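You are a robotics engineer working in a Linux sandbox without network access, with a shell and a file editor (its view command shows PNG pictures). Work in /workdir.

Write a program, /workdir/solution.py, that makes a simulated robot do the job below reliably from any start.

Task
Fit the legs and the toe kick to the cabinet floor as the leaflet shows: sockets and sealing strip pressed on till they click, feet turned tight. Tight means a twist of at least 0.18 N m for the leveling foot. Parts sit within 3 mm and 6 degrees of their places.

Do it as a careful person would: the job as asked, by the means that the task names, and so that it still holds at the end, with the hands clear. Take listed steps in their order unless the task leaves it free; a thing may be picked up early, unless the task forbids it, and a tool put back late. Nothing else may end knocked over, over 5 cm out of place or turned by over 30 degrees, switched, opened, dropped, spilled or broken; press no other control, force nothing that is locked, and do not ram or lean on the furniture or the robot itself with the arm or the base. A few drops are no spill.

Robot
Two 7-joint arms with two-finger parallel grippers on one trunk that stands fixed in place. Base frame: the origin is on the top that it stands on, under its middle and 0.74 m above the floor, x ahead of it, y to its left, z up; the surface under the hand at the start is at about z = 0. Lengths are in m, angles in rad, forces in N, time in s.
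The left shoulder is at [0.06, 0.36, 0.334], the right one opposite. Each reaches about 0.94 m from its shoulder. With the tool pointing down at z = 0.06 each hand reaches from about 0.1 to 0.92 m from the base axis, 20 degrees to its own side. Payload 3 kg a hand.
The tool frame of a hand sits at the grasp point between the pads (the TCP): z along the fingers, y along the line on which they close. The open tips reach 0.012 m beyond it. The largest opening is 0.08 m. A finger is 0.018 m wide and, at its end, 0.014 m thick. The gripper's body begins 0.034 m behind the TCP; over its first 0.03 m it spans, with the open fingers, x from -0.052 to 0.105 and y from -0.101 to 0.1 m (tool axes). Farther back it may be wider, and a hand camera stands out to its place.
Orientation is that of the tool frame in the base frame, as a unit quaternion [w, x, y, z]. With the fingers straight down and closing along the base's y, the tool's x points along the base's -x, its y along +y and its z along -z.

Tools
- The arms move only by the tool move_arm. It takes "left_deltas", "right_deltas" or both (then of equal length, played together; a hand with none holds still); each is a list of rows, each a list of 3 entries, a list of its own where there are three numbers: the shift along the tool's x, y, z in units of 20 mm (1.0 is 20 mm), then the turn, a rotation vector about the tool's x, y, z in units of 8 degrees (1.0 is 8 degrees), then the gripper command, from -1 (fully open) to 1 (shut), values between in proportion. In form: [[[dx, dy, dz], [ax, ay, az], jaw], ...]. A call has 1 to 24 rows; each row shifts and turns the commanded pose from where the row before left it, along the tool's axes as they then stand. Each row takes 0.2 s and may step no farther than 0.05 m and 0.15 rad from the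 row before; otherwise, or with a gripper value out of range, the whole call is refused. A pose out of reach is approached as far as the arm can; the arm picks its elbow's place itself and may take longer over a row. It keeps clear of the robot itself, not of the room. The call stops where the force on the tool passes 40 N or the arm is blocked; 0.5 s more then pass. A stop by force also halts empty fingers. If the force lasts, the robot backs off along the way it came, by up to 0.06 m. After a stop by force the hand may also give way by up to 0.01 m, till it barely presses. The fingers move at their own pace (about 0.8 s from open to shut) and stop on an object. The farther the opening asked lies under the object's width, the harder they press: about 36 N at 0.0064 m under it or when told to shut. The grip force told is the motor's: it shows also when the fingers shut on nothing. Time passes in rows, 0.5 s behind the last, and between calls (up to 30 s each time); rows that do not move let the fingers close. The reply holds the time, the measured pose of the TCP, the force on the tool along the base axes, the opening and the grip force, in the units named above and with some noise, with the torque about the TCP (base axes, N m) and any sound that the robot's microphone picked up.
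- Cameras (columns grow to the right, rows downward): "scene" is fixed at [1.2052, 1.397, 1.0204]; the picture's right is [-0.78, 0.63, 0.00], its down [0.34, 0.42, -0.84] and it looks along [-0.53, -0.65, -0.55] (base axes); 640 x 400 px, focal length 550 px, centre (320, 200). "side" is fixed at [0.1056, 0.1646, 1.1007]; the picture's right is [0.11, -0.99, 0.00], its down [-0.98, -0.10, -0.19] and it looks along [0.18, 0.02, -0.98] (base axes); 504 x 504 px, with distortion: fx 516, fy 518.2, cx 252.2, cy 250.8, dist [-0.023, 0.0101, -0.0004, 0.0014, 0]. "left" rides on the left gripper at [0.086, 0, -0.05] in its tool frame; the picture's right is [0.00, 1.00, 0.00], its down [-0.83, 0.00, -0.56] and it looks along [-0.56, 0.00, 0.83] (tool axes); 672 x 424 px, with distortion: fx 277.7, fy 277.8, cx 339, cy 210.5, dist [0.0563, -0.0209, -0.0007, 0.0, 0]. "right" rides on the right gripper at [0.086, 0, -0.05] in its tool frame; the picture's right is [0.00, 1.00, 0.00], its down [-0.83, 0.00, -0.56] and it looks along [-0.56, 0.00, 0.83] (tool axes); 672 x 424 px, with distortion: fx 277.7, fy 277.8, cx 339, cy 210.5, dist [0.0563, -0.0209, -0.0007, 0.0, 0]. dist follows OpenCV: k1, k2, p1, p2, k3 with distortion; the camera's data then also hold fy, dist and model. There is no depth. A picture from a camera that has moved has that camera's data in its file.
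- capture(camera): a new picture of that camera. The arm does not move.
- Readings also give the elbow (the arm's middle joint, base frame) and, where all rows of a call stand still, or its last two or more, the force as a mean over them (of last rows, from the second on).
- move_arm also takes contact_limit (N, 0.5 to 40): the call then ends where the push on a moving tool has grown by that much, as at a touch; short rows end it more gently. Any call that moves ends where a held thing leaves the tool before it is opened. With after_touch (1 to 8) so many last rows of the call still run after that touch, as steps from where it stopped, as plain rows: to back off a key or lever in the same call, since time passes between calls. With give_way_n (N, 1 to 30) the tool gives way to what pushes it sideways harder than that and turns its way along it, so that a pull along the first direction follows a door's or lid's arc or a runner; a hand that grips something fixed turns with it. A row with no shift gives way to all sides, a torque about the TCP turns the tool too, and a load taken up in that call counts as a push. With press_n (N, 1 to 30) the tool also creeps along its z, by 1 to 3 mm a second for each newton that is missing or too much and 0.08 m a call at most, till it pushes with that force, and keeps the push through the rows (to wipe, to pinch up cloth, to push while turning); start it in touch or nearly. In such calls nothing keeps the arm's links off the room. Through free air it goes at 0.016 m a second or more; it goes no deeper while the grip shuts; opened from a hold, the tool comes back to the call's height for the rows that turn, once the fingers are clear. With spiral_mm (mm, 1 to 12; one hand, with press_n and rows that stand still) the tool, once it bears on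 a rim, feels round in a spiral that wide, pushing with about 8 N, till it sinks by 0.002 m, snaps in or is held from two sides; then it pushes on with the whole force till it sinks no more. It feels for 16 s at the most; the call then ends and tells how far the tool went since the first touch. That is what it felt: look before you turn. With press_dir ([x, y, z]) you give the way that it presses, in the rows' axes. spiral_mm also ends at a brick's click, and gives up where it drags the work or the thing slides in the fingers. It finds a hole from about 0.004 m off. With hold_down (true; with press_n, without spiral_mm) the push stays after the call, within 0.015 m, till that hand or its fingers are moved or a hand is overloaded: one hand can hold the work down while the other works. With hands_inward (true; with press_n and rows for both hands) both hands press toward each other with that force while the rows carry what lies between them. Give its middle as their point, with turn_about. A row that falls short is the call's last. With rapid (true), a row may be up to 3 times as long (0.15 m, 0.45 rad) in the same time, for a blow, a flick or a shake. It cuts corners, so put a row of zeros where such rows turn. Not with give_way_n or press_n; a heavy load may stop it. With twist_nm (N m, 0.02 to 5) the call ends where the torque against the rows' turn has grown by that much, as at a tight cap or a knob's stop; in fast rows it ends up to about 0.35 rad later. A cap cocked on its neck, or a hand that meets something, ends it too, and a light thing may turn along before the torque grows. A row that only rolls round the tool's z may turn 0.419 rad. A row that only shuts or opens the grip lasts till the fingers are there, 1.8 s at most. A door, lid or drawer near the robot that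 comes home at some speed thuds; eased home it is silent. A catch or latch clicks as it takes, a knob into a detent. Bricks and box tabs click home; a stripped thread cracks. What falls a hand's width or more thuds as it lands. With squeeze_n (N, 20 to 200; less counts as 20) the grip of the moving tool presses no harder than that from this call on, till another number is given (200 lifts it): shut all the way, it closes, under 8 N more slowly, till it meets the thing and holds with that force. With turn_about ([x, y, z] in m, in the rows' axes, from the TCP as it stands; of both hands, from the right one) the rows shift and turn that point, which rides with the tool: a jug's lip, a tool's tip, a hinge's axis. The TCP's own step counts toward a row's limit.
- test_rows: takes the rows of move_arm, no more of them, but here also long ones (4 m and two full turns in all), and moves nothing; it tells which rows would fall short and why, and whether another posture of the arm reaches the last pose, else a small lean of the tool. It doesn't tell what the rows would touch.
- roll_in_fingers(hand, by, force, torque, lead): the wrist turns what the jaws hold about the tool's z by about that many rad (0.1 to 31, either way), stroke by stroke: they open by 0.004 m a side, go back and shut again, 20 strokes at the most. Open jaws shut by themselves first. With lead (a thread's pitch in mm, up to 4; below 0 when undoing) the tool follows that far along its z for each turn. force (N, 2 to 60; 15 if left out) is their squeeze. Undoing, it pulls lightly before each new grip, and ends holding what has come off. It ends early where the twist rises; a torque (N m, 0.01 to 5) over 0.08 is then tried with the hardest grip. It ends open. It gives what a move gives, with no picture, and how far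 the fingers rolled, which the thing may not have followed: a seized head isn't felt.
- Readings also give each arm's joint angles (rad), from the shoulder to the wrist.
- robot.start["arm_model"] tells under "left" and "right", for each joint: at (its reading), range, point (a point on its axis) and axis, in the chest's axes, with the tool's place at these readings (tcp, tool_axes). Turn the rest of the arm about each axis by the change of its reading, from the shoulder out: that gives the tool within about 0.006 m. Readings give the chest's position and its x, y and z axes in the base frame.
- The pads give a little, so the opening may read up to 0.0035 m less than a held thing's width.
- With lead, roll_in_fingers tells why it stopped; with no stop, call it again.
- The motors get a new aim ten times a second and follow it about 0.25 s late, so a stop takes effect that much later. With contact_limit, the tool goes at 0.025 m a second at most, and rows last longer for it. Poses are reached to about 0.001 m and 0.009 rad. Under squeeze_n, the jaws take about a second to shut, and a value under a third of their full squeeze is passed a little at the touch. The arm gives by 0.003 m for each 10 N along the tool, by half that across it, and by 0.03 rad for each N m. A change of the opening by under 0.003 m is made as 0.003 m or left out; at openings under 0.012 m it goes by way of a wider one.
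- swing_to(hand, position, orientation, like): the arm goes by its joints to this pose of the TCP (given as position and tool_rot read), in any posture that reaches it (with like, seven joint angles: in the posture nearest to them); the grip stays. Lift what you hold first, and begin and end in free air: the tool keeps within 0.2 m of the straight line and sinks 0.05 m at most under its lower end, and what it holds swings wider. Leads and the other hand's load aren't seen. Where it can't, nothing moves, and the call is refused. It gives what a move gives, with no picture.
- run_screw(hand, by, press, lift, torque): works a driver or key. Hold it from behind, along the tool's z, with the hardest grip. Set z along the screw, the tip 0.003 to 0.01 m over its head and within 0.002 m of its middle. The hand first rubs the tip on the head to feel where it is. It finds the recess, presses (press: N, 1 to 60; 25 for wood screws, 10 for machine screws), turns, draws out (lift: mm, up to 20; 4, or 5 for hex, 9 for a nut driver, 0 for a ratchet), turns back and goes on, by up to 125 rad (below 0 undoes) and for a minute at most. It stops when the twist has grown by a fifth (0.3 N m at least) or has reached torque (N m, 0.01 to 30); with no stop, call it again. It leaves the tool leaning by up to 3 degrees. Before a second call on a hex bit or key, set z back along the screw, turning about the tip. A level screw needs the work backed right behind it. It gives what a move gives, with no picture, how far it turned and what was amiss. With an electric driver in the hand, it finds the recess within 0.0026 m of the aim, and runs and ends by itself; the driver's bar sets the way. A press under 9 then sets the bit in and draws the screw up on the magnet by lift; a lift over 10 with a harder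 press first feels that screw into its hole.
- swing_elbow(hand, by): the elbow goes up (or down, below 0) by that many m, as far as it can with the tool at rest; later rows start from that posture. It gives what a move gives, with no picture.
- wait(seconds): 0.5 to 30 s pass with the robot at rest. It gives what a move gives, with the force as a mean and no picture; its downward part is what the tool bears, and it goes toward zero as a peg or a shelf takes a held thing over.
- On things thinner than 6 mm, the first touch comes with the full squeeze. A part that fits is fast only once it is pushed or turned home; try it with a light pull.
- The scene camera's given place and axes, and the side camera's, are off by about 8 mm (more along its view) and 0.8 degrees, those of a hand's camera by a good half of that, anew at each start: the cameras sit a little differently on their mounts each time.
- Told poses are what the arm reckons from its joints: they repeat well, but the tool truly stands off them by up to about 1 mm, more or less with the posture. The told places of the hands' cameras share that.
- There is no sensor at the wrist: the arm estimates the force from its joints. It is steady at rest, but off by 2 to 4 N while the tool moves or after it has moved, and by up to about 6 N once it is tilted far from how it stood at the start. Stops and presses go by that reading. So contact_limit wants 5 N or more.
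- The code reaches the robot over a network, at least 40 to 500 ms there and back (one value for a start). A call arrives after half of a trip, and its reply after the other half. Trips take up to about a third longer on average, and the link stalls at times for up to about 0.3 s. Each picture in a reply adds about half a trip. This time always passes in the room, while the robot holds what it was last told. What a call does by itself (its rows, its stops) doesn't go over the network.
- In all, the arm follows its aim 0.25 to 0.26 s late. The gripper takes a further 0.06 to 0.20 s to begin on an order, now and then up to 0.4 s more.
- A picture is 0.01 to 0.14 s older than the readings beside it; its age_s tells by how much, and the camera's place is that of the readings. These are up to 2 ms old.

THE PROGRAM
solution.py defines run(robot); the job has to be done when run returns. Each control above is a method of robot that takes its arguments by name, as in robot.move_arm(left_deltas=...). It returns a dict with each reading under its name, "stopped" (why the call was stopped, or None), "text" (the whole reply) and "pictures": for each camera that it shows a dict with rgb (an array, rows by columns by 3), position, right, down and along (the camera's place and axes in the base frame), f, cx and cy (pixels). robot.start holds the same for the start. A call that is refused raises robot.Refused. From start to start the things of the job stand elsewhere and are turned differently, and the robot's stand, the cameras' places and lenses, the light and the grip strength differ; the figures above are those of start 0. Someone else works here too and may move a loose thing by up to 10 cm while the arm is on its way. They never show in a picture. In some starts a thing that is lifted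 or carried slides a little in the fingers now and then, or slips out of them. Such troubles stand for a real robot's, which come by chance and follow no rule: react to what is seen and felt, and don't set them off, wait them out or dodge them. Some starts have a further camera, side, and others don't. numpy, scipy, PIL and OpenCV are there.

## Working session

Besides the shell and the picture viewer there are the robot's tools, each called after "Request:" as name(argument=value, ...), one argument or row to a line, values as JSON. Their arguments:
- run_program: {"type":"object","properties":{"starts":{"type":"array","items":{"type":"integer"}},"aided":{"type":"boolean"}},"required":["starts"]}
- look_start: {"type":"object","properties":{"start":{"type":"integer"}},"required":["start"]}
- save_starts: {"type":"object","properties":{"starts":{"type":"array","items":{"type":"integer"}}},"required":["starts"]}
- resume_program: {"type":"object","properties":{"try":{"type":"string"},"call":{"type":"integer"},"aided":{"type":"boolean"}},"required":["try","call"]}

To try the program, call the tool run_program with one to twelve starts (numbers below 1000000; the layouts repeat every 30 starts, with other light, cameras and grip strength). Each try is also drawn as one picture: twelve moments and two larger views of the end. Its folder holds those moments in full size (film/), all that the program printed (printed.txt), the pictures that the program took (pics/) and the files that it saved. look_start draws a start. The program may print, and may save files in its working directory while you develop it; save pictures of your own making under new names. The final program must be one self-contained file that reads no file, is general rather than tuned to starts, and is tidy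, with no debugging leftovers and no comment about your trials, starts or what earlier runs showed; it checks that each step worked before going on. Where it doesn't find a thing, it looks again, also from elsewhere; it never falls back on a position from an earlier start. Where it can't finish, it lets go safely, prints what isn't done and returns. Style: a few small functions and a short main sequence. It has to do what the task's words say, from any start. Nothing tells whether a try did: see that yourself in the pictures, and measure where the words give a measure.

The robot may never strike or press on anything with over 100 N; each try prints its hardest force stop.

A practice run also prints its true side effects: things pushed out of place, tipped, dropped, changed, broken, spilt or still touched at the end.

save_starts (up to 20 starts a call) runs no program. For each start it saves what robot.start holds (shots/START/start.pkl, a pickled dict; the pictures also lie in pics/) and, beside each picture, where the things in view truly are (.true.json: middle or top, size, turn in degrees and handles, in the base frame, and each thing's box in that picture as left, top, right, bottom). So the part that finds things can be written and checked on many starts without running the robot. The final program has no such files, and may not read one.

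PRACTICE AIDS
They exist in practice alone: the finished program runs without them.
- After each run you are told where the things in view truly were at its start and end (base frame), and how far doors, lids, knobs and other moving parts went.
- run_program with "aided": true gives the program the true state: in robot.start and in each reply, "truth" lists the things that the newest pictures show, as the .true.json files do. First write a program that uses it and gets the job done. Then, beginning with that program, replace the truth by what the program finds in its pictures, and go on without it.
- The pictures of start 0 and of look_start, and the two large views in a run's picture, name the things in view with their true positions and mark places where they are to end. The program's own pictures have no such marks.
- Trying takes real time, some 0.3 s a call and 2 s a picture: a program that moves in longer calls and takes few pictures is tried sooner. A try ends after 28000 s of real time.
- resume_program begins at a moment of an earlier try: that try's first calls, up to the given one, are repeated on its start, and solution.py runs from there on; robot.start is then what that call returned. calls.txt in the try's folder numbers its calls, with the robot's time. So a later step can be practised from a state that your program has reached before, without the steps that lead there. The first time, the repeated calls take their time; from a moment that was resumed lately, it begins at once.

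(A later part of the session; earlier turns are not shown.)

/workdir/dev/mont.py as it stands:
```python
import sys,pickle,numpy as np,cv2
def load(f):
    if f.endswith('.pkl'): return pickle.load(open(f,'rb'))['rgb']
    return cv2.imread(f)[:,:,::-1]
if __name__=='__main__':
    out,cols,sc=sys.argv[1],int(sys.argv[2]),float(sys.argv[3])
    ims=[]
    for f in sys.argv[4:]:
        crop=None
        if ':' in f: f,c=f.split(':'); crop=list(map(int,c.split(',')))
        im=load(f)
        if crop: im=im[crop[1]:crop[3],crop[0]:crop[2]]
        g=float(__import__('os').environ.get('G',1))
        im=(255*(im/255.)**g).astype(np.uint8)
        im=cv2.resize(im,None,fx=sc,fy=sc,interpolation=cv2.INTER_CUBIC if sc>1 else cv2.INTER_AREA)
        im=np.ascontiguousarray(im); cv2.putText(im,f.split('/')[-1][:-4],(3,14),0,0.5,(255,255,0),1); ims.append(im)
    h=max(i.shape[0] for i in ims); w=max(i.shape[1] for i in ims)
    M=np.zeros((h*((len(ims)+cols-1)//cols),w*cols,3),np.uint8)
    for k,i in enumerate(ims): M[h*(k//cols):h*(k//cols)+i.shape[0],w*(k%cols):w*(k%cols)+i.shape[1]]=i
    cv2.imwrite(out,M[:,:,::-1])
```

Request:
run_program(
  starts=[1,3,5,7,9,10,14,16,17,19],
  aided=true,
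)

```text
start 1: the program ran to its end; ended at 119 s after 107 calls; force stops 0; side effects: none; picture: runs/043_start1/film.png
truly, at the start (base frame, m): leg tube middle [0.26, 0.54, 0.038], turned 0.0 degrees; leg tube middle [0.325, 0.54, 0.038], turned 0.0 degrees; leg tube middle [0.39, 0.54, 0.038], turned 0.0 degrees; leg tube middle [0.455, 0.54, 0.038], turned 0.0 degrees; toe kick clip middle [0.269, 0.615, 0.012], turned -70.0 degrees; toe kick clip middle [0.42, 0.607, 0.012], turned -112.0 degrees; toe kick middle [0.38, -0.146, 0.046], turned -180.0 degrees; vent grille middle [0.568, 0.604, 0.025], turned 26.0 degrees; leg socket middle [0.26, 0.46, 0.023], turned 0.0 degrees; leveling foot middle [0.255, -0.06, 0.022], turned 0.0 degrees; leg socket middle [0.325, 0.46, 0.023], turned 0.0 degrees; leveling foot middle [0.332, -0.06, 0.022], turned 0.0 degrees; leg socket middle [0.39, 0.46, 0.023], turned 0.0 degrees; leveling foot middle [0.409, -0.06, 0.022], turned 0.0 degrees; leg socket middle [0.455, 0.46, 0.023], turned 0.0 degrees; leveling foot middle [0.486, -0.06, 0.022], turned 0.0 degrees
truly, at the end (base frame, m): leg tube middle [0.26, 0.54, 0.038], turned 0.0 degrees; leg tube middle [0.325, 0.54, 0.038], turned 0.0 degrees; leg tube middle [0.39, 0.54, 0.038], turned 0.0 degrees; leg tube middle [0.455, 0.54, 0.038], turned 0.0 degrees; toe kick clip middle [0.269, 0.615, 0.012], turned -70.0 degrees; toe kick clip middle [0.42, 0.607, 0.012], turned -112.0 degrees; toe kick middle [0.38, -0.146, 0.046], turned -180.0 degrees; vent grille middle [0.568, 0.604, 0.025], turned 26.0 degrees; leg socket middle [0.26, 0.46, 0.023], turned 0.0 degrees; leveling foot middle [0.255, -0.06, 0.022], turned 0.0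 degrees; leg socket middle [0.325, 0.46, 0.023], turned 0.0 degrees; leveling foot middle [0.332, -0.06, 0.022], turned 0.0 degrees; leg socket middle [0.39, 0.46, 0.023], turned 0.0 degrees; leveling foot middle [0.409, -0.06, 0.022], turned 0.0 degrees; leg socket middle [0.455, 0.46, 0.023], turned 0.0 degrees; leveling foot middle [0.486, -0.06, 0.022], turned 0.0 degrees
toe kick clip [0.269, 0.615, 0.012] -70.0 [([0.269, 0.615, 0.012], -70.0), ([0.42, 0.607, 0.012], -112.0)]
toe kick clip [0.42, 0.607, 0.012] -112.0 [([0.269, 0.615, 0.012], -70.0), ([0.42, 0.607, 0.012], -112.0)]
vent grille [0.568, 0.604, 0.025] 26.0 [([0.568, 0.604, 0.025], 26.0)]

start 3: the program ran to its end; ended at 121 s after 107 calls; force stops 0; side effects: none; picture: runs/043_start3/film.png
truly, at the start (base frame, m): leg tube middle [0.26, 0.54, 0.038], turned 0.0 degrees; leg tube middle [0.325, 0.54, 0.038], turned 0.0 degrees; leg tube middle [0.39, 0.54, 0.038], turned 0.0 degrees; leg tube middle [0.455, 0.54, 0.038], turned 0.0 degrees; toe kick clip middle [0.169, 0.543, 0.012], turned -76.0 degrees; toe kick clip middle [0.361, 0.602, 0.012], turned -90.0 degrees; toe kick middle [0.38, -0.146, 0.046], turned -180.0 degrees; vent grille middle [0.564, 0.597, 0.025], turned 6.0 degrees; leg socket middle [0.26, 0.46, 0.023], turned 0.0 degrees; leveling foot middle [0.255, -0.06, 0.022], turned 0.0 degrees; leg socket middle [0.325, 0.46, 0.023], turned 0.0 degrees; leveling foot middle [0.332, -0.06, 0.022], turned 0.0 degrees; leg socket middle [0.39, 0.46, 0.023], turned 0.0 degrees; leveling foot middle [0.409, -0.06, 0.022], turned 0.0 degrees; leg socket middle [0.455, 0.46, 0.023], turned 0.0 degrees; leveling foot middle [0.486, -0.06, 0.022],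 turned 0.0 degrees
truly, at the end (base frame, m): leg tube middle [0.26, 0.54, 0.038], turned 0.0 degrees; leg tube middle [0.325, 0.54, 0.038], turned 0.0 degrees; leg tube middle [0.39, 0.54, 0.038], turned 0.0 degrees; leg tube middle [0.455, 0.54, 0.038], turned 0.0 degrees; toe kick clip middle [0.169, 0.543, 0.012], turned -76.0 degrees; toe kick clip middle [0.361, 0.602, 0.012], turned -90.0 degrees; toe kick middle [0.38, -0.146, 0.046], turned -180.0 degrees; vent grille middle [0.564, 0.597, 0.025], turned 6.0 degrees; leg socket middle [0.26, 0.46, 0.023], turned 0.0 degrees; leveling foot middle [0.255, -0.06, 0.022], turned 0.0 degrees; leg socket middle [0.325, 0.46, 0.023], turned 0.0 degrees; leveling foot middle [0.332, -0.06, 0.022], turned 0.0 degrees; leg socket middle [0.39, 0.46, 0.023], turned 0.0 degrees; leveling foot middle [0.409, -0.06, 0.022], turned 0.0 degrees; leg socket middle [0.455, 0.46, 0.023], turned 0.0 degrees; leveling foot middle [0.486, -0.06, 0.022], turned 0.0 degrees
toe kick clip [0.169, 0.543, 0.012] -76.0 [([0.169, 0.543, 0.012], -76.0), ([0.361, 0.602, 0.012], -90.0)]
toe kick clip [0.361, 0.602, 0.012] -90.0 [([0.169, 0.543, 0.012], -76.0), ([0.361, 0.602, 0.012], -90.0)]
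vent grille [0.564, 0.597, 0.025] 6.0 [([0.564, 0.597, 0.025], 6.0)]

start 5: the program ran to its end; ended at 119 s after 107 calls; force stops 0; side effects: none; picture: runs/043_start5/film.png
truly, at the start (base frame, m): leg tube middle [0.26, 0.54, 0.038], turned 0.0 degrees; leg tube middle [0.325, 0.54, 0.038], turned 0.0 degrees; leg tube middle [0.39, 0.54, 0.038], turned 0.0 degrees; leg tube middle [0.455, 0.54, 0.038], turned 0.0 degrees; toe kick clip middle [0.213, 0.595, 0.012], turned -84.0 degrees; toe kick clip middle [0.373, 0.612, 0.012], turned -122.0 degrees; toe kick middle [0.38, -0.146, 0.046], turned -180.0 degrees; vent grille middle [0.534, 0.635, 0.025], turned -3.0 degrees; leg socket middle [0.26, 0.46, 0.023], turned 0.0 degrees; leveling foot middle [0.255, -0.06, 0.022], turned 0.0 degrees; leg socket middle [0.325, 0.46, 0.023], turned 0.0 degrees; leveling foot middle [0.332, -0.06, 0.022], turned 0.0 degrees; leg socket middle [0.39, 0.46, 0.023], turned 0.0 degrees; leveling foot middle [0.409, -0.06, 0.022], turned 0.0 degrees; leg socket middle [0.455, 0.46, 0.023], turned 0.0 degrees; leveling foot middle [0.486, -0.06, 0.022], turned 0.0 degrees
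truly, at the end (base frame, m): leg tube middle [0.26, 0.54, 0.038], turned 0.0 degrees; leg tube middle [0.325, 0.54, 0.038], turned 0.0 degrees; leg tube middle [0.39, 0.54, 0.038], turned 0.0 degrees; leg tube middle [0.455, 0.54, 0.038], turned 0.0 degrees; toe kick clip middle [0.213, 0.595, 0.012], turned -84.0 degrees; toe kick clip middle [0.373, 0.612, 0.012], turned -122.0 degrees; toe kick middle [0.38, -0.146, 0.046], turned -180.0 degrees; vent grille middle [0.534, 0.635, 0.025], turned -3.0 degrees; leg socket middle [0.26, 0.46, 0.023], turned 0.0 degrees; leveling foot middle [0.255, -0.06, 0.022], turned 0.0 degrees; leg socket middle [0.325, 0.46, 0.023], turned 0.0 degrees; leveling foot middle [0.332, -0.06, 0.022], turned 0.0 degrees; leg socket middle [0.39, 0.46, 0.023], turned 0.0 degrees; leveling foot middle [0.409, -0.06, 0.022], turned 0.0 degrees; leg socket middle [0.455, 0.46, 0.023], turned 0.0 degrees; leveling foot middle [0.486, -0.06, 0.022], turned 0.0 degrees
toe kick clip [0.213, 0.595, 0.012] -84.0 [([0.213, 0.595, 0.012], -84.0), ([0.373, 0.612, 0.012], -122.0)]
toe kick clip [0.373, 0.612, 0.012] -122.0 [([0.213, 0.595, 0.012], -84.0), ([0.373, 0.612, 0.012], -122.0)]
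vent grille [0.534, 0.635, 0.025] -3.0 [([0.534, 0.635, 0.025], -3.0)]

start 7: the program ran to its end; ended at 119 s after 107 calls; force stops 0; side effects: none; picture: runs/043_start7/film.png
truly, at the start (base frame, m): leg tube middle [0.26, 0.54, 0.038], turned 0.0 degrees; leg tube middle [0.325, 0.54, 0.038], turned 0.0 degrees; leg tube middle [0.39, 0.54, 0.038], turned 0.0 degrees; leg tube middle [0.455, 0.54, 0.038], turned 0.0 degrees; toe kick clip middle [0.261, 0.595, 0.012], turned -93.0 degrees; toe kick clip middle [0.448, 0.616, 0.012], turned -109.0 degrees; toe kick middle [0.38, -0.146, 0.046], turned -180.0 degrees; vent grille middle [0.619, 0.537, 0.025], turned 13.0 degrees; leg socket middle [0.26, 0.46, 0.023], turned 0.0 degrees; leveling foot middle [0.255, -0.06, 0.022], turned 0.0 degrees; leg socket middle [0.325, 0.46, 0.023], turned 0.0 degrees; leveling foot middle [0.332, -0.06, 0.022], turned 0.0 degrees; leg socket middle [0.39, 0.46, 0.023], turned 0.0 degrees; leveling foot middle [0.409, -0.06, 0.022], turned 0.0 degrees; leg socket middle [0.455, 0.46, 0.023], turned 0.0 degrees; leveling foot middle [0.486, -0.06, 0.022], turned 0.0 degrees
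truly, at the end (base frame, m): leg tube middle [0.26, 0.54, 0.038], turned 0.0 degrees; leg tube middle [0.325, 0.54, 0.038], turned 0.0 degrees; leg tube middle [0.39, 0.54, 0.038], turned 0.0 degrees; leg tube middle [0.455, 0.54, 0.038], turned 0.0 degrees; toe kick clip middle [0.261, 0.595, 0.012], turned -93.0 degrees; toe kick clip middle [0.448, 0.616, 0.012], turned -109.0 degrees; toe kick middle [0.38, -0.146, 0.046], turned -180.0 degrees; vent grille middle [0.619, 0.537, 0.025], turned 13.0 degrees; leg socket middle [0.26, 0.46, 0.023], turned 0.0 degrees; leveling foot middle [0.255, -0.06, 0.022], turned 0.0 degrees; leg socket middle [0.325, 0.46, 0.023], turned 0.0 degrees; leveling foot middle [0.332, -0.06, 0.022], turned 0.0 degrees; leg socket middle [0.39, 0.46, 0.023], turned 0.0 degrees; leveling foot middle [0.409, -0.06, 0.022], turned 0.0 degrees; leg socket middle [0.455, 0.46, 0.023], turned 0.0 degrees; leveling foot middle [0.486, -0.06, 0.022], turned 0.0 degrees
toe kick clip [0.261, 0.595, 0.012] -93.0 [([0.261, 0.595, 0.012], -93.0), ([0.448, 0.616, 0.012], -109.0)]
toe kick clip [0.448, 0.616, 0.012] -109.0 [([0.261, 0.595, 0.012], -93.0), ([0.448, 0.616, 0.012], -109.0)]
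vent grille [0.619, 0.537, 0.025] 13.0 [([0.619, 0.537, 0.025], 13.0)]

start 9: the program ran to its end; ended at 124 s after 107 calls; force stops 0; side effects: none; picture: runs/043_start9/film.png
truly, at the start (base frame, m): leg tube middle [0.26, 0.54, 0.038], turned 0.0 degrees; leg tube middle [0.325, 0.54, 0.038], turned 0.0 degrees; leg tube middle [0.39, 0.54, 0.038], turned 0.0 degrees; leg tube middle [0.455, 0.54, 0.038], turned 0.0 degrees; toe kick clip middle [0.259, 0.616, 0.012], turned -72.0 degrees; toe kick clip middle [0.34, 0.624, 0.012], turned -91.0 degrees; toe kick middle [0.38, -0.146, 0.046], turned -180.0 degrees; vent grille middle [0.604, 0.516, 0.025], turned -17.0 degrees; leg socket middle [0.26, 0.46, 0.023], turned 0.0 degrees; leveling foot middle [0.255, -0.06, 0.022], turned 0.0 degrees; leg socket middle [0.325, 0.46, 0.023], turned 0.0 degrees; leveling foot middle [0.332, -0.06, 0.022], turned 0.0 degrees; leg socket middle [0.39, 0.46, 0.023], turned 0.0 degrees; leveling foot middle [0.409, -0.06, 0.022], turned 0.0 degrees; leg socket middle [0.455, 0.46, 0.023], turned 0.0 degrees; leveling foot middle [0.486, -0.06, 0.022], turned 0.0 degrees
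truly, at the end (base frame, m): leg tube middle [0.26, 0.54, 0.038], turned 0.0 degrees; leg tube middle [0.325, 0.54, 0.038], turned 0.0 degrees; leg tube middle [0.39, 0.54, 0.038], turned 0.0 degrees; leg tube middle [0.455, 0.54, 0.038], turned 0.0 degrees; toe kick clip middle [0.259, 0.616, 0.012], turned -72.0 degrees; toe kick clip middle [0.34, 0.624, 0.012], turned -91.0 degrees; toe kick middle [0.38, -0.146, 0.046], turned -180.0 degrees; vent grille middle [0.604, 0.516, 0.025], turned -17.0 degrees; leg socket middle [0.26, 0.46, 0.023], turned 0.0 degrees; leveling foot middle [0.255, -0.06, 0.022], turned 0.0 degrees; leg socket middle [0.325, 0.46, 0.023], turned 0.0 degrees; leveling foot middle [0.332, -0.06, 0.022], turned 0.0 degrees; leg socket middle [0.39, 0.46, 0.023], turned 0.0 degrees; leveling foot middle [0.409, -0.06, 0.022], turned 0.0 degrees; leg socket middle [0.455, 0.46, 0.023], turned 0.0 degrees; leveling foot middle [0.486, -0.06, 0.022], turned 0.0 degrees
toe kick clip [0.259, 0.616, 0.012] -72.0 [([0.259, 0.616, 0.012], -72.0), ([0.34, 0.624, 0.012], -91.0)]
toe kick clip [0.34, 0.624, 0.012] -91.0 [([0.259, 0.616, 0.012], -72.0), ([0.34, 0.624, 0.012], -91.0)]
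vent grille [0.604, 0.516, 0.025] -17.0 [([0.604, 0.516, 0.025], -17.0)]

start 10: the program ran to its end; ended at 138 s after 107 calls; force stops 0; side effects: none; picture: runs/043_start10/film.png
truly, at the start (base frame, m): leg tube middle [0.26, 0.54, 0.038], turned 0.0 degrees; leg tube middle [0.325, 0.54, 0.038], turned 0.0 degrees; leg tube middle [0.39, 0.54, 0.038], turned 0.0 degrees; leg tube middle [0.455, 0.54, 0.038], turned 0.0 degrees; toe kick clip middle [0.208, 0.632, 0.012], turned -89.0 degrees; toe kick clip middle [0.394, 0.596, 0.012], turned -92.0 degrees; toe kick middle [0.38, -0.146, 0.046], turned -180.0 degrees; vent grille middle [0.502, 0.611, 0.025], turned -14.0 degrees; leg socket middle [0.26, 0.46, 0.023], turned 0.0 degrees; leveling foot middle [0.255, -0.06, 0.022], turned 0.0 degrees; leg socket middle [0.325, 0.46, 0.023], turned 0.0 degrees; leveling foot middle [0.332, -0.06, 0.022], turned 0.0 degrees; leg socket middle [0.39, 0.46, 0.023], turned 0.0 degrees; leveling foot middle [0.409, -0.06, 0.022], turned 0.0 degrees; leg socket middle [0.455, 0.46, 0.023], turned 0.0 degrees; leveling foot middle [0.486, -0.06, 0.022], turned 0.0 degrees
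truly, at the end (base frame, m): leg tube middle [0.26, 0.54, 0.038], turned 0.0 degrees; leg tube middle [0.325, 0.54, 0.038], turned 0.0 degrees; leg tube middle [0.39, 0.54, 0.038], turned 0.0 degrees; leg tube middle [0.455, 0.54, 0.038], turned 0.0 degrees; toe kick clip middle [0.208, 0.632, 0.012], turned -89.0 degrees; toe kick clip middle [0.394, 0.596, 0.012], turned -92.0 degrees; toe kick middle [0.38, -0.146, 0.046], turned -180.0 degrees; vent grille middle [0.502, 0.611, 0.025], turned -14.0 degrees; leg socket middle [0.26, 0.46, 0.023], turned 0.0 degrees; leveling foot middle [0.255, -0.06, 0.022], turned 0.0 degrees; leg socket middle [0.325, 0.46, 0.023], turned 0.0 degrees; leveling foot middle [0.332, -0.06, 0.022], turned 0.0 degrees; leg socket middle [0.39, 0.46, 0.023], turned 0.0 degrees; leveling foot middle [0.409, -0.06, 0.022], turned 0.0 degrees; leg socket middle [0.455, 0.46, 0.023], turned 0.0 degrees; leveling foot middle [0.486, -0.06, 0.022], turned 0.0 degrees
toe kick clip [0.208, 0.632, 0.012] -89.0 [([0.208, 0.632, 0.012], -89.0), ([0.394, 0.596, 0.012], -92.0)]
toe kick clip [0.394, 0.596, 0.012] -92.0 [([0.208, 0.632, 0.012], -89.0), ([0.394, 0.596, 0.012], -92.0)]
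vent grille [0.502, 0.611, 0.025] -14.0 [([0.502, 0.611, 0.025], -14.0)]

start 14: the program ran to its end; ended at 140 s after 107 calls; force stops 0; side effects: none; picture: runs/043_start14/film.png
truly, at the start (base frame, m): leg tube middle [0.26, 0.54, 0.038], turned 0.0 degrees; leg tube middle [0.325, 0.54, 0.038], turned 0.0 degrees; leg tube middle [0.39, 0.54, 0.038], turned 0.0 degrees; leg tube middle [0.455, 0.54, 0.038], turned 0.0 degrees; toe kick clip middle [0.265, 0.615, 0.012], turned -84.0 degrees; toe kick clip middle [0.341, 0.626, 0.012], turned -79.0 degrees; toe kick middle [0.38, -0.146, 0.046], turned -180.0 degrees; vent grille middle [0.591, 0.566, 0.025], turned 22.0 degrees; leg socket middle [0.26, 0.46, 0.023], turned 0.0 degrees; leveling foot middle [0.255, -0.06, 0.022], turned 0.0 degrees; leg socket middle [0.325, 0.46, 0.023], turned 0.0 degrees; leveling foot middle [0.332, -0.06, 0.022], turned 0.0 degrees; leg socket middle [0.39, 0.46, 0.023], turned 0.0 degrees; leveling foot middle [0.409, -0.06, 0.022], turned 0.0 degrees; leg socket middle [0.455, 0.46, 0.023], turned 0.0 degrees; leveling foot middle [0.486, -0.06, 0.022], turned 0.0 degrees
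truly, at the end (base frame, m): leg tube middle [0.26, 0.54, 0.038], turned 0.0 degrees; leg tube middle [0.325, 0.54, 0.038], turned 0.0 degrees; leg tube middle [0.39, 0.54, 0.038], turned 0.0 degrees; leg tube middle [0.455, 0.54, 0.038], turned 0.0 degrees; toe kick clip middle [0.265, 0.615, 0.012], turned -84.0 degrees; toe kick clip middle [0.341, 0.626, 0.012], turned -79.0 degrees; toe kick middle [0.38, -0.146, 0.046], turned -180.0 degrees; vent grille middle [0.591, 0.566, 0.025], turned 22.0 degrees; leg socket middle [0.26, 0.46, 0.023], turned 0.0 degrees; leveling foot middle [0.255, -0.06, 0.022], turned 0.0 degrees; leg socket middle [0.325, 0.46, 0.023], turned 0.0 degrees; leveling foot middle [0.332, -0.06, 0.022], turned 0.0 degrees; leg socket middle [0.39, 0.46, 0.023], turned 0.0 degrees; leveling foot middle [0.409, -0.06, 0.022], turned 0.0 degrees; leg socket middle [0.455, 0.46, 0.023], turned 0.0 degrees; leveling foot middle [0.486, -0.06, 0.022], turned 0.0 degrees
toe kick clip [0.265, 0.615, 0.012] -84.0 [([0.265, 0.615, 0.012], -84.0), ([0.341, 0.626, 0.012], -79.0)]
toe kick clip [0.341, 0.626, 0.012] -79.0 [([0.265, 0.615, 0.012], -84.0), ([0.341, 0.626, 0.012], -79.0)]
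vent grille [0.591, 0.566, 0.025] 22.0 [([0.591, 0.566, 0.025], 22.0)]

start 16: the program ran to its end; ended at 150 s after 107 calls; force stops 0; side effects: none; picture: runs/043_start16/film.png
truly, at the start (base frame, m): leg tube middle [0.26, 0.54, 0.038], turned 0.0 degrees; leg tube middle [0.325, 0.54, 0.038], turned 0.0 degrees; leg tube middle [0.39, 0.54, 0.038], turned 0.0 degrees; leg tube middle [0.455, 0.54, 0.038], turned 0.0 degrees; toe kick clip middle [0.212, 0.597, 0.012], turned -89.0 degrees; toe kick clip middle [0.498, 0.601, 0.012], turned -83.0 degrees; toe kick middle [0.38, -0.146, 0.046], turned -180.0 degrees; vent grille middle [0.579, 0.537, 0.025], turned 11.0 degrees; leg socket middle [0.26, 0.46, 0.023], turned 0.0 degrees; leveling foot middle [0.255, -0.06, 0.022], turned 0.0 degrees; leg socket middle [0.325, 0.46, 0.023], turned 0.0 degrees; leveling foot middle [0.332, -0.06, 0.022], turned 0.0 degrees; leg socket middle [0.39, 0.46, 0.023], turned 0.0 degrees; leveling foot middle [0.409, -0.06, 0.022], turned 0.0 degrees; leg socket middle [0.455, 0.46, 0.023], turned 0.0 degrees; leveling foot middle [0.486, -0.06, 0.022], turned 0.0 degrees
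truly, at the end (base frame, m): leg tube middle [0.26, 0.54, 0.038], turned 0.0 degrees; leg tube middle [0.325, 0.54, 0.038], turned 0.0 degrees; leg tube middle [0.39, 0.54, 0.038], turned 0.0 degrees; leg tube middle [0.455, 0.54, 0.038], turned 0.0 degrees; toe kick clip middle [0.212, 0.597, 0.012], turned -89.0 degrees; toe kick clip middle [0.498, 0.601, 0.012], turned -83.0 degrees; toe kick middle [0.38, -0.146, 0.046], turned -180.0 degrees; vent grille middle [0.579, 0.537, 0.025], turned 11.0 degrees; leg socket middle [0.26, 0.46, 0.023], turned 0.0 degrees; leveling foot middle [0.255, -0.06, 0.022], turned 0.0 degrees; leg socket middle [0.325, 0.46, 0.023], turned 0.0 degrees; leveling foot middle [0.332, -0.06, 0.022], turned 0.0 degrees; leg socket middle [0.39, 0.46, 0.023], turned 0.0 degrees; leveling foot middle [0.409, -0.06, 0.022], turned 0.0 degrees; leg socket middle [0.455, 0.46, 0.023], turned 0.0 degrees; leveling foot middle [0.486, -0.06, 0.022], turned 0.0 degrees
toe kick clip [0.212, 0.597, 0.012] -89.0 [([0.212, 0.597, 0.012], -89.0), ([0.498, 0.601, 0.012], -83.0)]
toe kick clip [0.498, 0.601, 0.012] -83.0 [([0.212, 0.597, 0.012], -89.0), ([0.498, 0.601, 0.012], -83.0)]
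vent grille [0.579, 0.537, 0.025] 11.0 [([0.579, 0.537, 0.025], 11.0)]

start 17: the program ran to its end; ended at 124 s after 107 calls; force stops 0; side effects: none; picture: runs/043_start17/film.png
truly, at the start (base frame, m): leg tube middle [0.26, 0.54, 0.038], turned 0.0 degrees; leg tube middle [0.325, 0.54, 0.038], turned 0.0 degrees; leg tube middle [0.39, 0.54, 0.038], turned 0.0 degrees; leg tube middle [0.455, 0.54, 0.038], turned 0.0 degrees; toe kick clip middle [0.181, 0.616, 0.012], turned -69.0 degrees; toe kick clip middle [0.333, 0.602, 0.012], turned -100.0 degrees; toe kick middle [0.38, -0.146, 0.046], turned -180.0 degrees; vent grille middle [0.576, 0.602, 0.025], turned -20.0 degrees; leg socket middle [0.26, 0.46, 0.023], turned 0.0 degrees; leveling foot middle [0.255, -0.06, 0.022], turned 0.0 degrees; leg socket middle [0.325, 0.46, 0.023], turned 0.0 degrees; leveling foot middle [0.332, -0.06, 0.022], turned 0.0 degrees; leg socket middle [0.39, 0.46, 0.023], turned 0.0 degrees; leveling foot middle [0.409, -0.06, 0.022], turned 0.0 degrees; leg socket middle [0.455, 0.46, 0.023], turned 0.0 degrees; leveling foot middle [0.486, -0.06, 0.022], turned 0.0 degrees
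truly, at the end (base frame, m): leg tube middle [0.26, 0.54, 0.038], turned 0.0 degrees; leg tube middle [0.325, 0.54, 0.038], turned 0.0 degrees; leg tube middle [0.39, 0.54, 0.038], turned 0.0 degrees; leg tube middle [0.455, 0.54, 0.038], turned 0.0 degrees; toe kick clip middle [0.181, 0.616, 0.012], turned -69.0 degrees; toe kick clip middle [0.333, 0.602, 0.012], turned -100.0 degrees; toe kick middle [0.38, -0.146, 0.046], turned -180.0 degrees; vent grille middle [0.576, 0.602, 0.025], turned -20.0 degrees; leg socket middle [0.26, 0.46, 0.023], turned 0.0 degrees; leveling foot middle [0.255, -0.06, 0.022], turned 0.0 degrees; leg socket middle [0.325, 0.46, 0.023], turned 0.0 degrees; leveling foot middle [0.332, -0.06, 0.022], turned 0.0 degrees; leg socket middle [0.39, 0.46, 0.023], turned 0.0 degrees; leveling foot middle [0.409, -0.06, 0.022], turned 0.0 degrees; leg socket middle [0.455, 0.46, 0.023], turned 0.0 degrees; leveling foot middle [0.486, -0.06, 0.022], turned 0.0 degrees
toe kick clip [0.181, 0.616, 0.012] -69.0 [([0.181, 0.616, 0.012], -69.0), ([0.333, 0.602, 0.012], -100.0)]
toe kick clip [0.333, 0.602, 0.012] -100.0 [([0.181, 0.616, 0.012], -69.0), ([0.333, 0.602, 0.012], -100.0)]
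vent grille [0.576, 0.602, 0.025] -20.0 [([0.576, 0.602, 0.025], -20.0)]

start 19: the program ran to its end; ended at 126 s after 107 calls; force stops 0; side effects: none; picture: runs/043_start19/film.png
truly, at the start (base frame, m): leg tube middle [0.26, 0.54, 0.038], turned 0.0 degrees; leg tube middle [0.325, 0.54, 0.038], turned 0.0 degrees; leg tube middle [0.39, 0.54, 0.038], turned 0.0 degrees; leg tube middle [0.455, 0.54, 0.038], turned 0.0 degrees; toe kick clip middle [0.16, 0.543, 0.012], turned -68.0 degrees; toe kick clip middle [0.373, 0.595, 0.012], turned -108.0 degrees; toe kick middle [0.38, -0.146, 0.046], turned -180.0 degrees; vent grille middle [0.571, 0.601, 0.025], turned -7.0 degrees; leg socket middle [0.26, 0.46, 0.023], turned 0.0 degrees; leveling foot middle [0.255, -0.06, 0.022], turned 0.0 degrees; leg socket middle [0.325, 0.46, 0.023], turned 0.0 degrees; leveling foot middle [0.332, -0.06, 0.022], turned 0.0 degrees; leg socket middle [0.39, 0.46, 0.023], turned 0.0 degrees; leveling foot middle [0.409, -0.06, 0.022], turned 0.0 degrees; leg socket middle [0.455, 0.46, 0.023], turned 0.0 degrees; leveling foot middle [0.486, -0.06, 0.022], turned 0.0 degrees
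truly, at the end (base frame, m): leg tube middle [0.26, 0.54, 0.038], turned 0.0 degrees; leg tube middle [0.325, 0.54, 0.038], turned 0.0 degrees; leg tube middle [0.39, 0.54, 0.038], turned 0.0 degrees; leg tube middle [0.455, 0.54, 0.038], turned 0.0 degrees; toe kick clip middle [0.16, 0.543, 0.012], turned -68.0 degrees; toe kick clip middle [0.373, 0.595, 0.012], turned -108.0 degrees; toe kick middle [0.38, -0.146, 0.046], turned -180.0 degrees; vent grille middle [0.571, 0.601, 0.025], turned -7.0 degrees; leg socket middle [0.26, 0.46, 0.023], turned 0.0 degrees; leveling foot middle [0.255, -0.06, 0.022], turned 0.0 degrees; leg socket middle [0.325, 0.46, 0.023], turned 0.0 degrees; leveling foot middle [0.332, -0.06, 0.022], turned 0.0 degrees; leg socket middle [0.39, 0.46, 0.023], turned 0.0 degrees; leveling foot middle [0.409, -0.06, 0.022], turned 0.0 degrees; leg socket middle [0.455, 0.46, 0.023], turned 0.0 degrees; leveling foot middle [0.486, -0.06, 0.022], turned 0.0 degrees
toe kick clip [0.16, 0.543, 0.012] -68.0 [([0.16, 0.543, 0.012], -68.0), ([0.373, 0.595, 0.012], -108.0)]
toe kick clip [0.373, 0.595, 0.012] -108.0 [([0.16, 0.543, 0.012], -68.0), ([0.373, 0.595, 0.012], -108.0)]
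vent grille [0.571, 0.601, 0.025] -7.0 [([0.571, 0.601, 0.025], -7.0)]
```

```bash
cd /workdir/runs; d=043_start14; python3 ../dev/mont.py /tmp/a.png 4 0.7 $d/{LA,LB,LC,Lc0,Lc2,Lc4,sock_1,sockn_0,tube_1,clip1_1,grille_1,RA,foot_1,kick_0,RB,RC}.pkl
```

```text
(no output)
```

View /tmp/a.png

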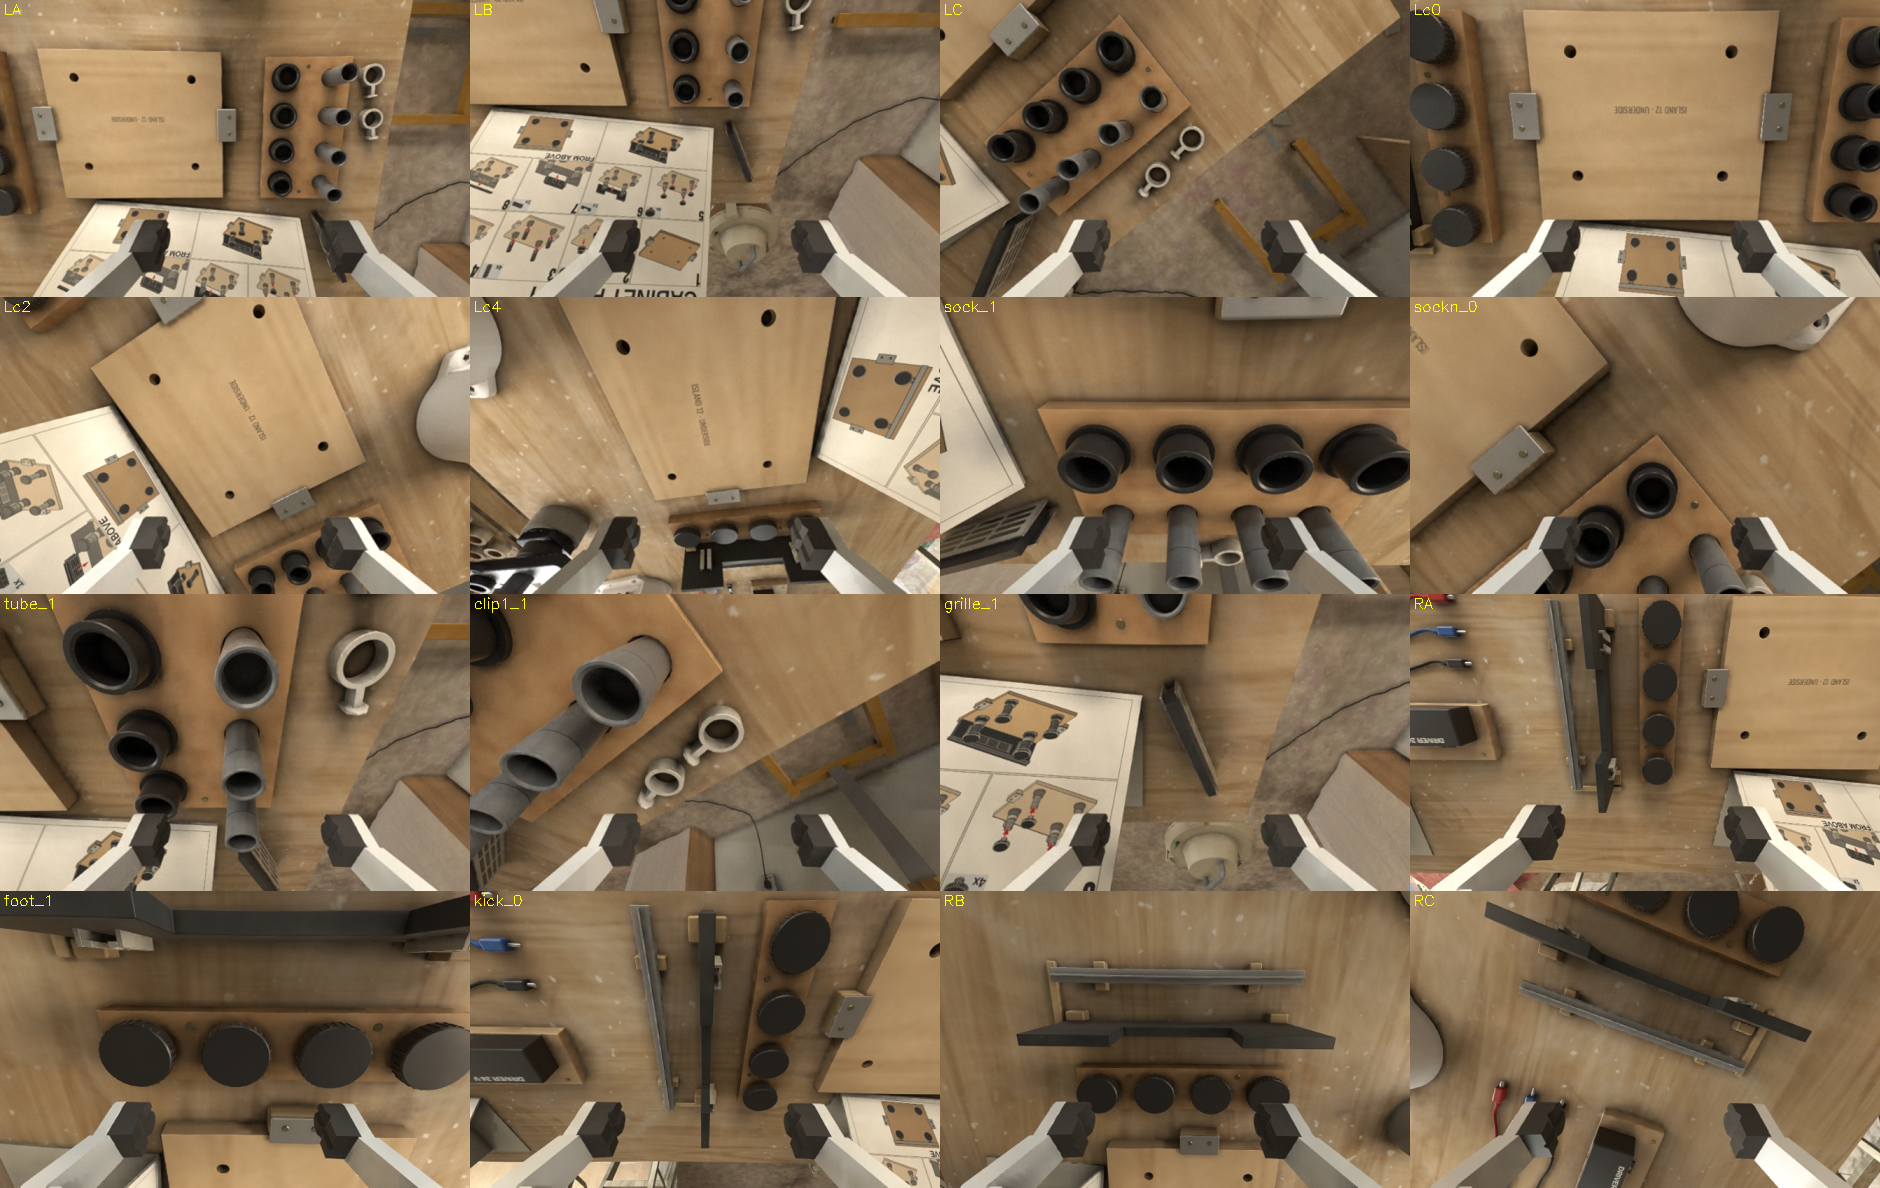

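```bash
cd /workdir/runs; python3 ../dev/mont.py /tmp/a.png 5 0.62 $(for s in 1 3 5 7 9 10 14 16 17 19; do echo 043_start$s/LA.pkl:30,40,640,350; done) $(for s in 1 3 5 7 9 10 14 16 17 19; do echo 043_start$s/tube_1.pkl:30,0,640,310; done)  $(for s in 1 3 5 7 9 10 14 16 17 19; do echo 043_start$s/RB.pkl:30,40,640,350; done)
```

```text
(no output)
```

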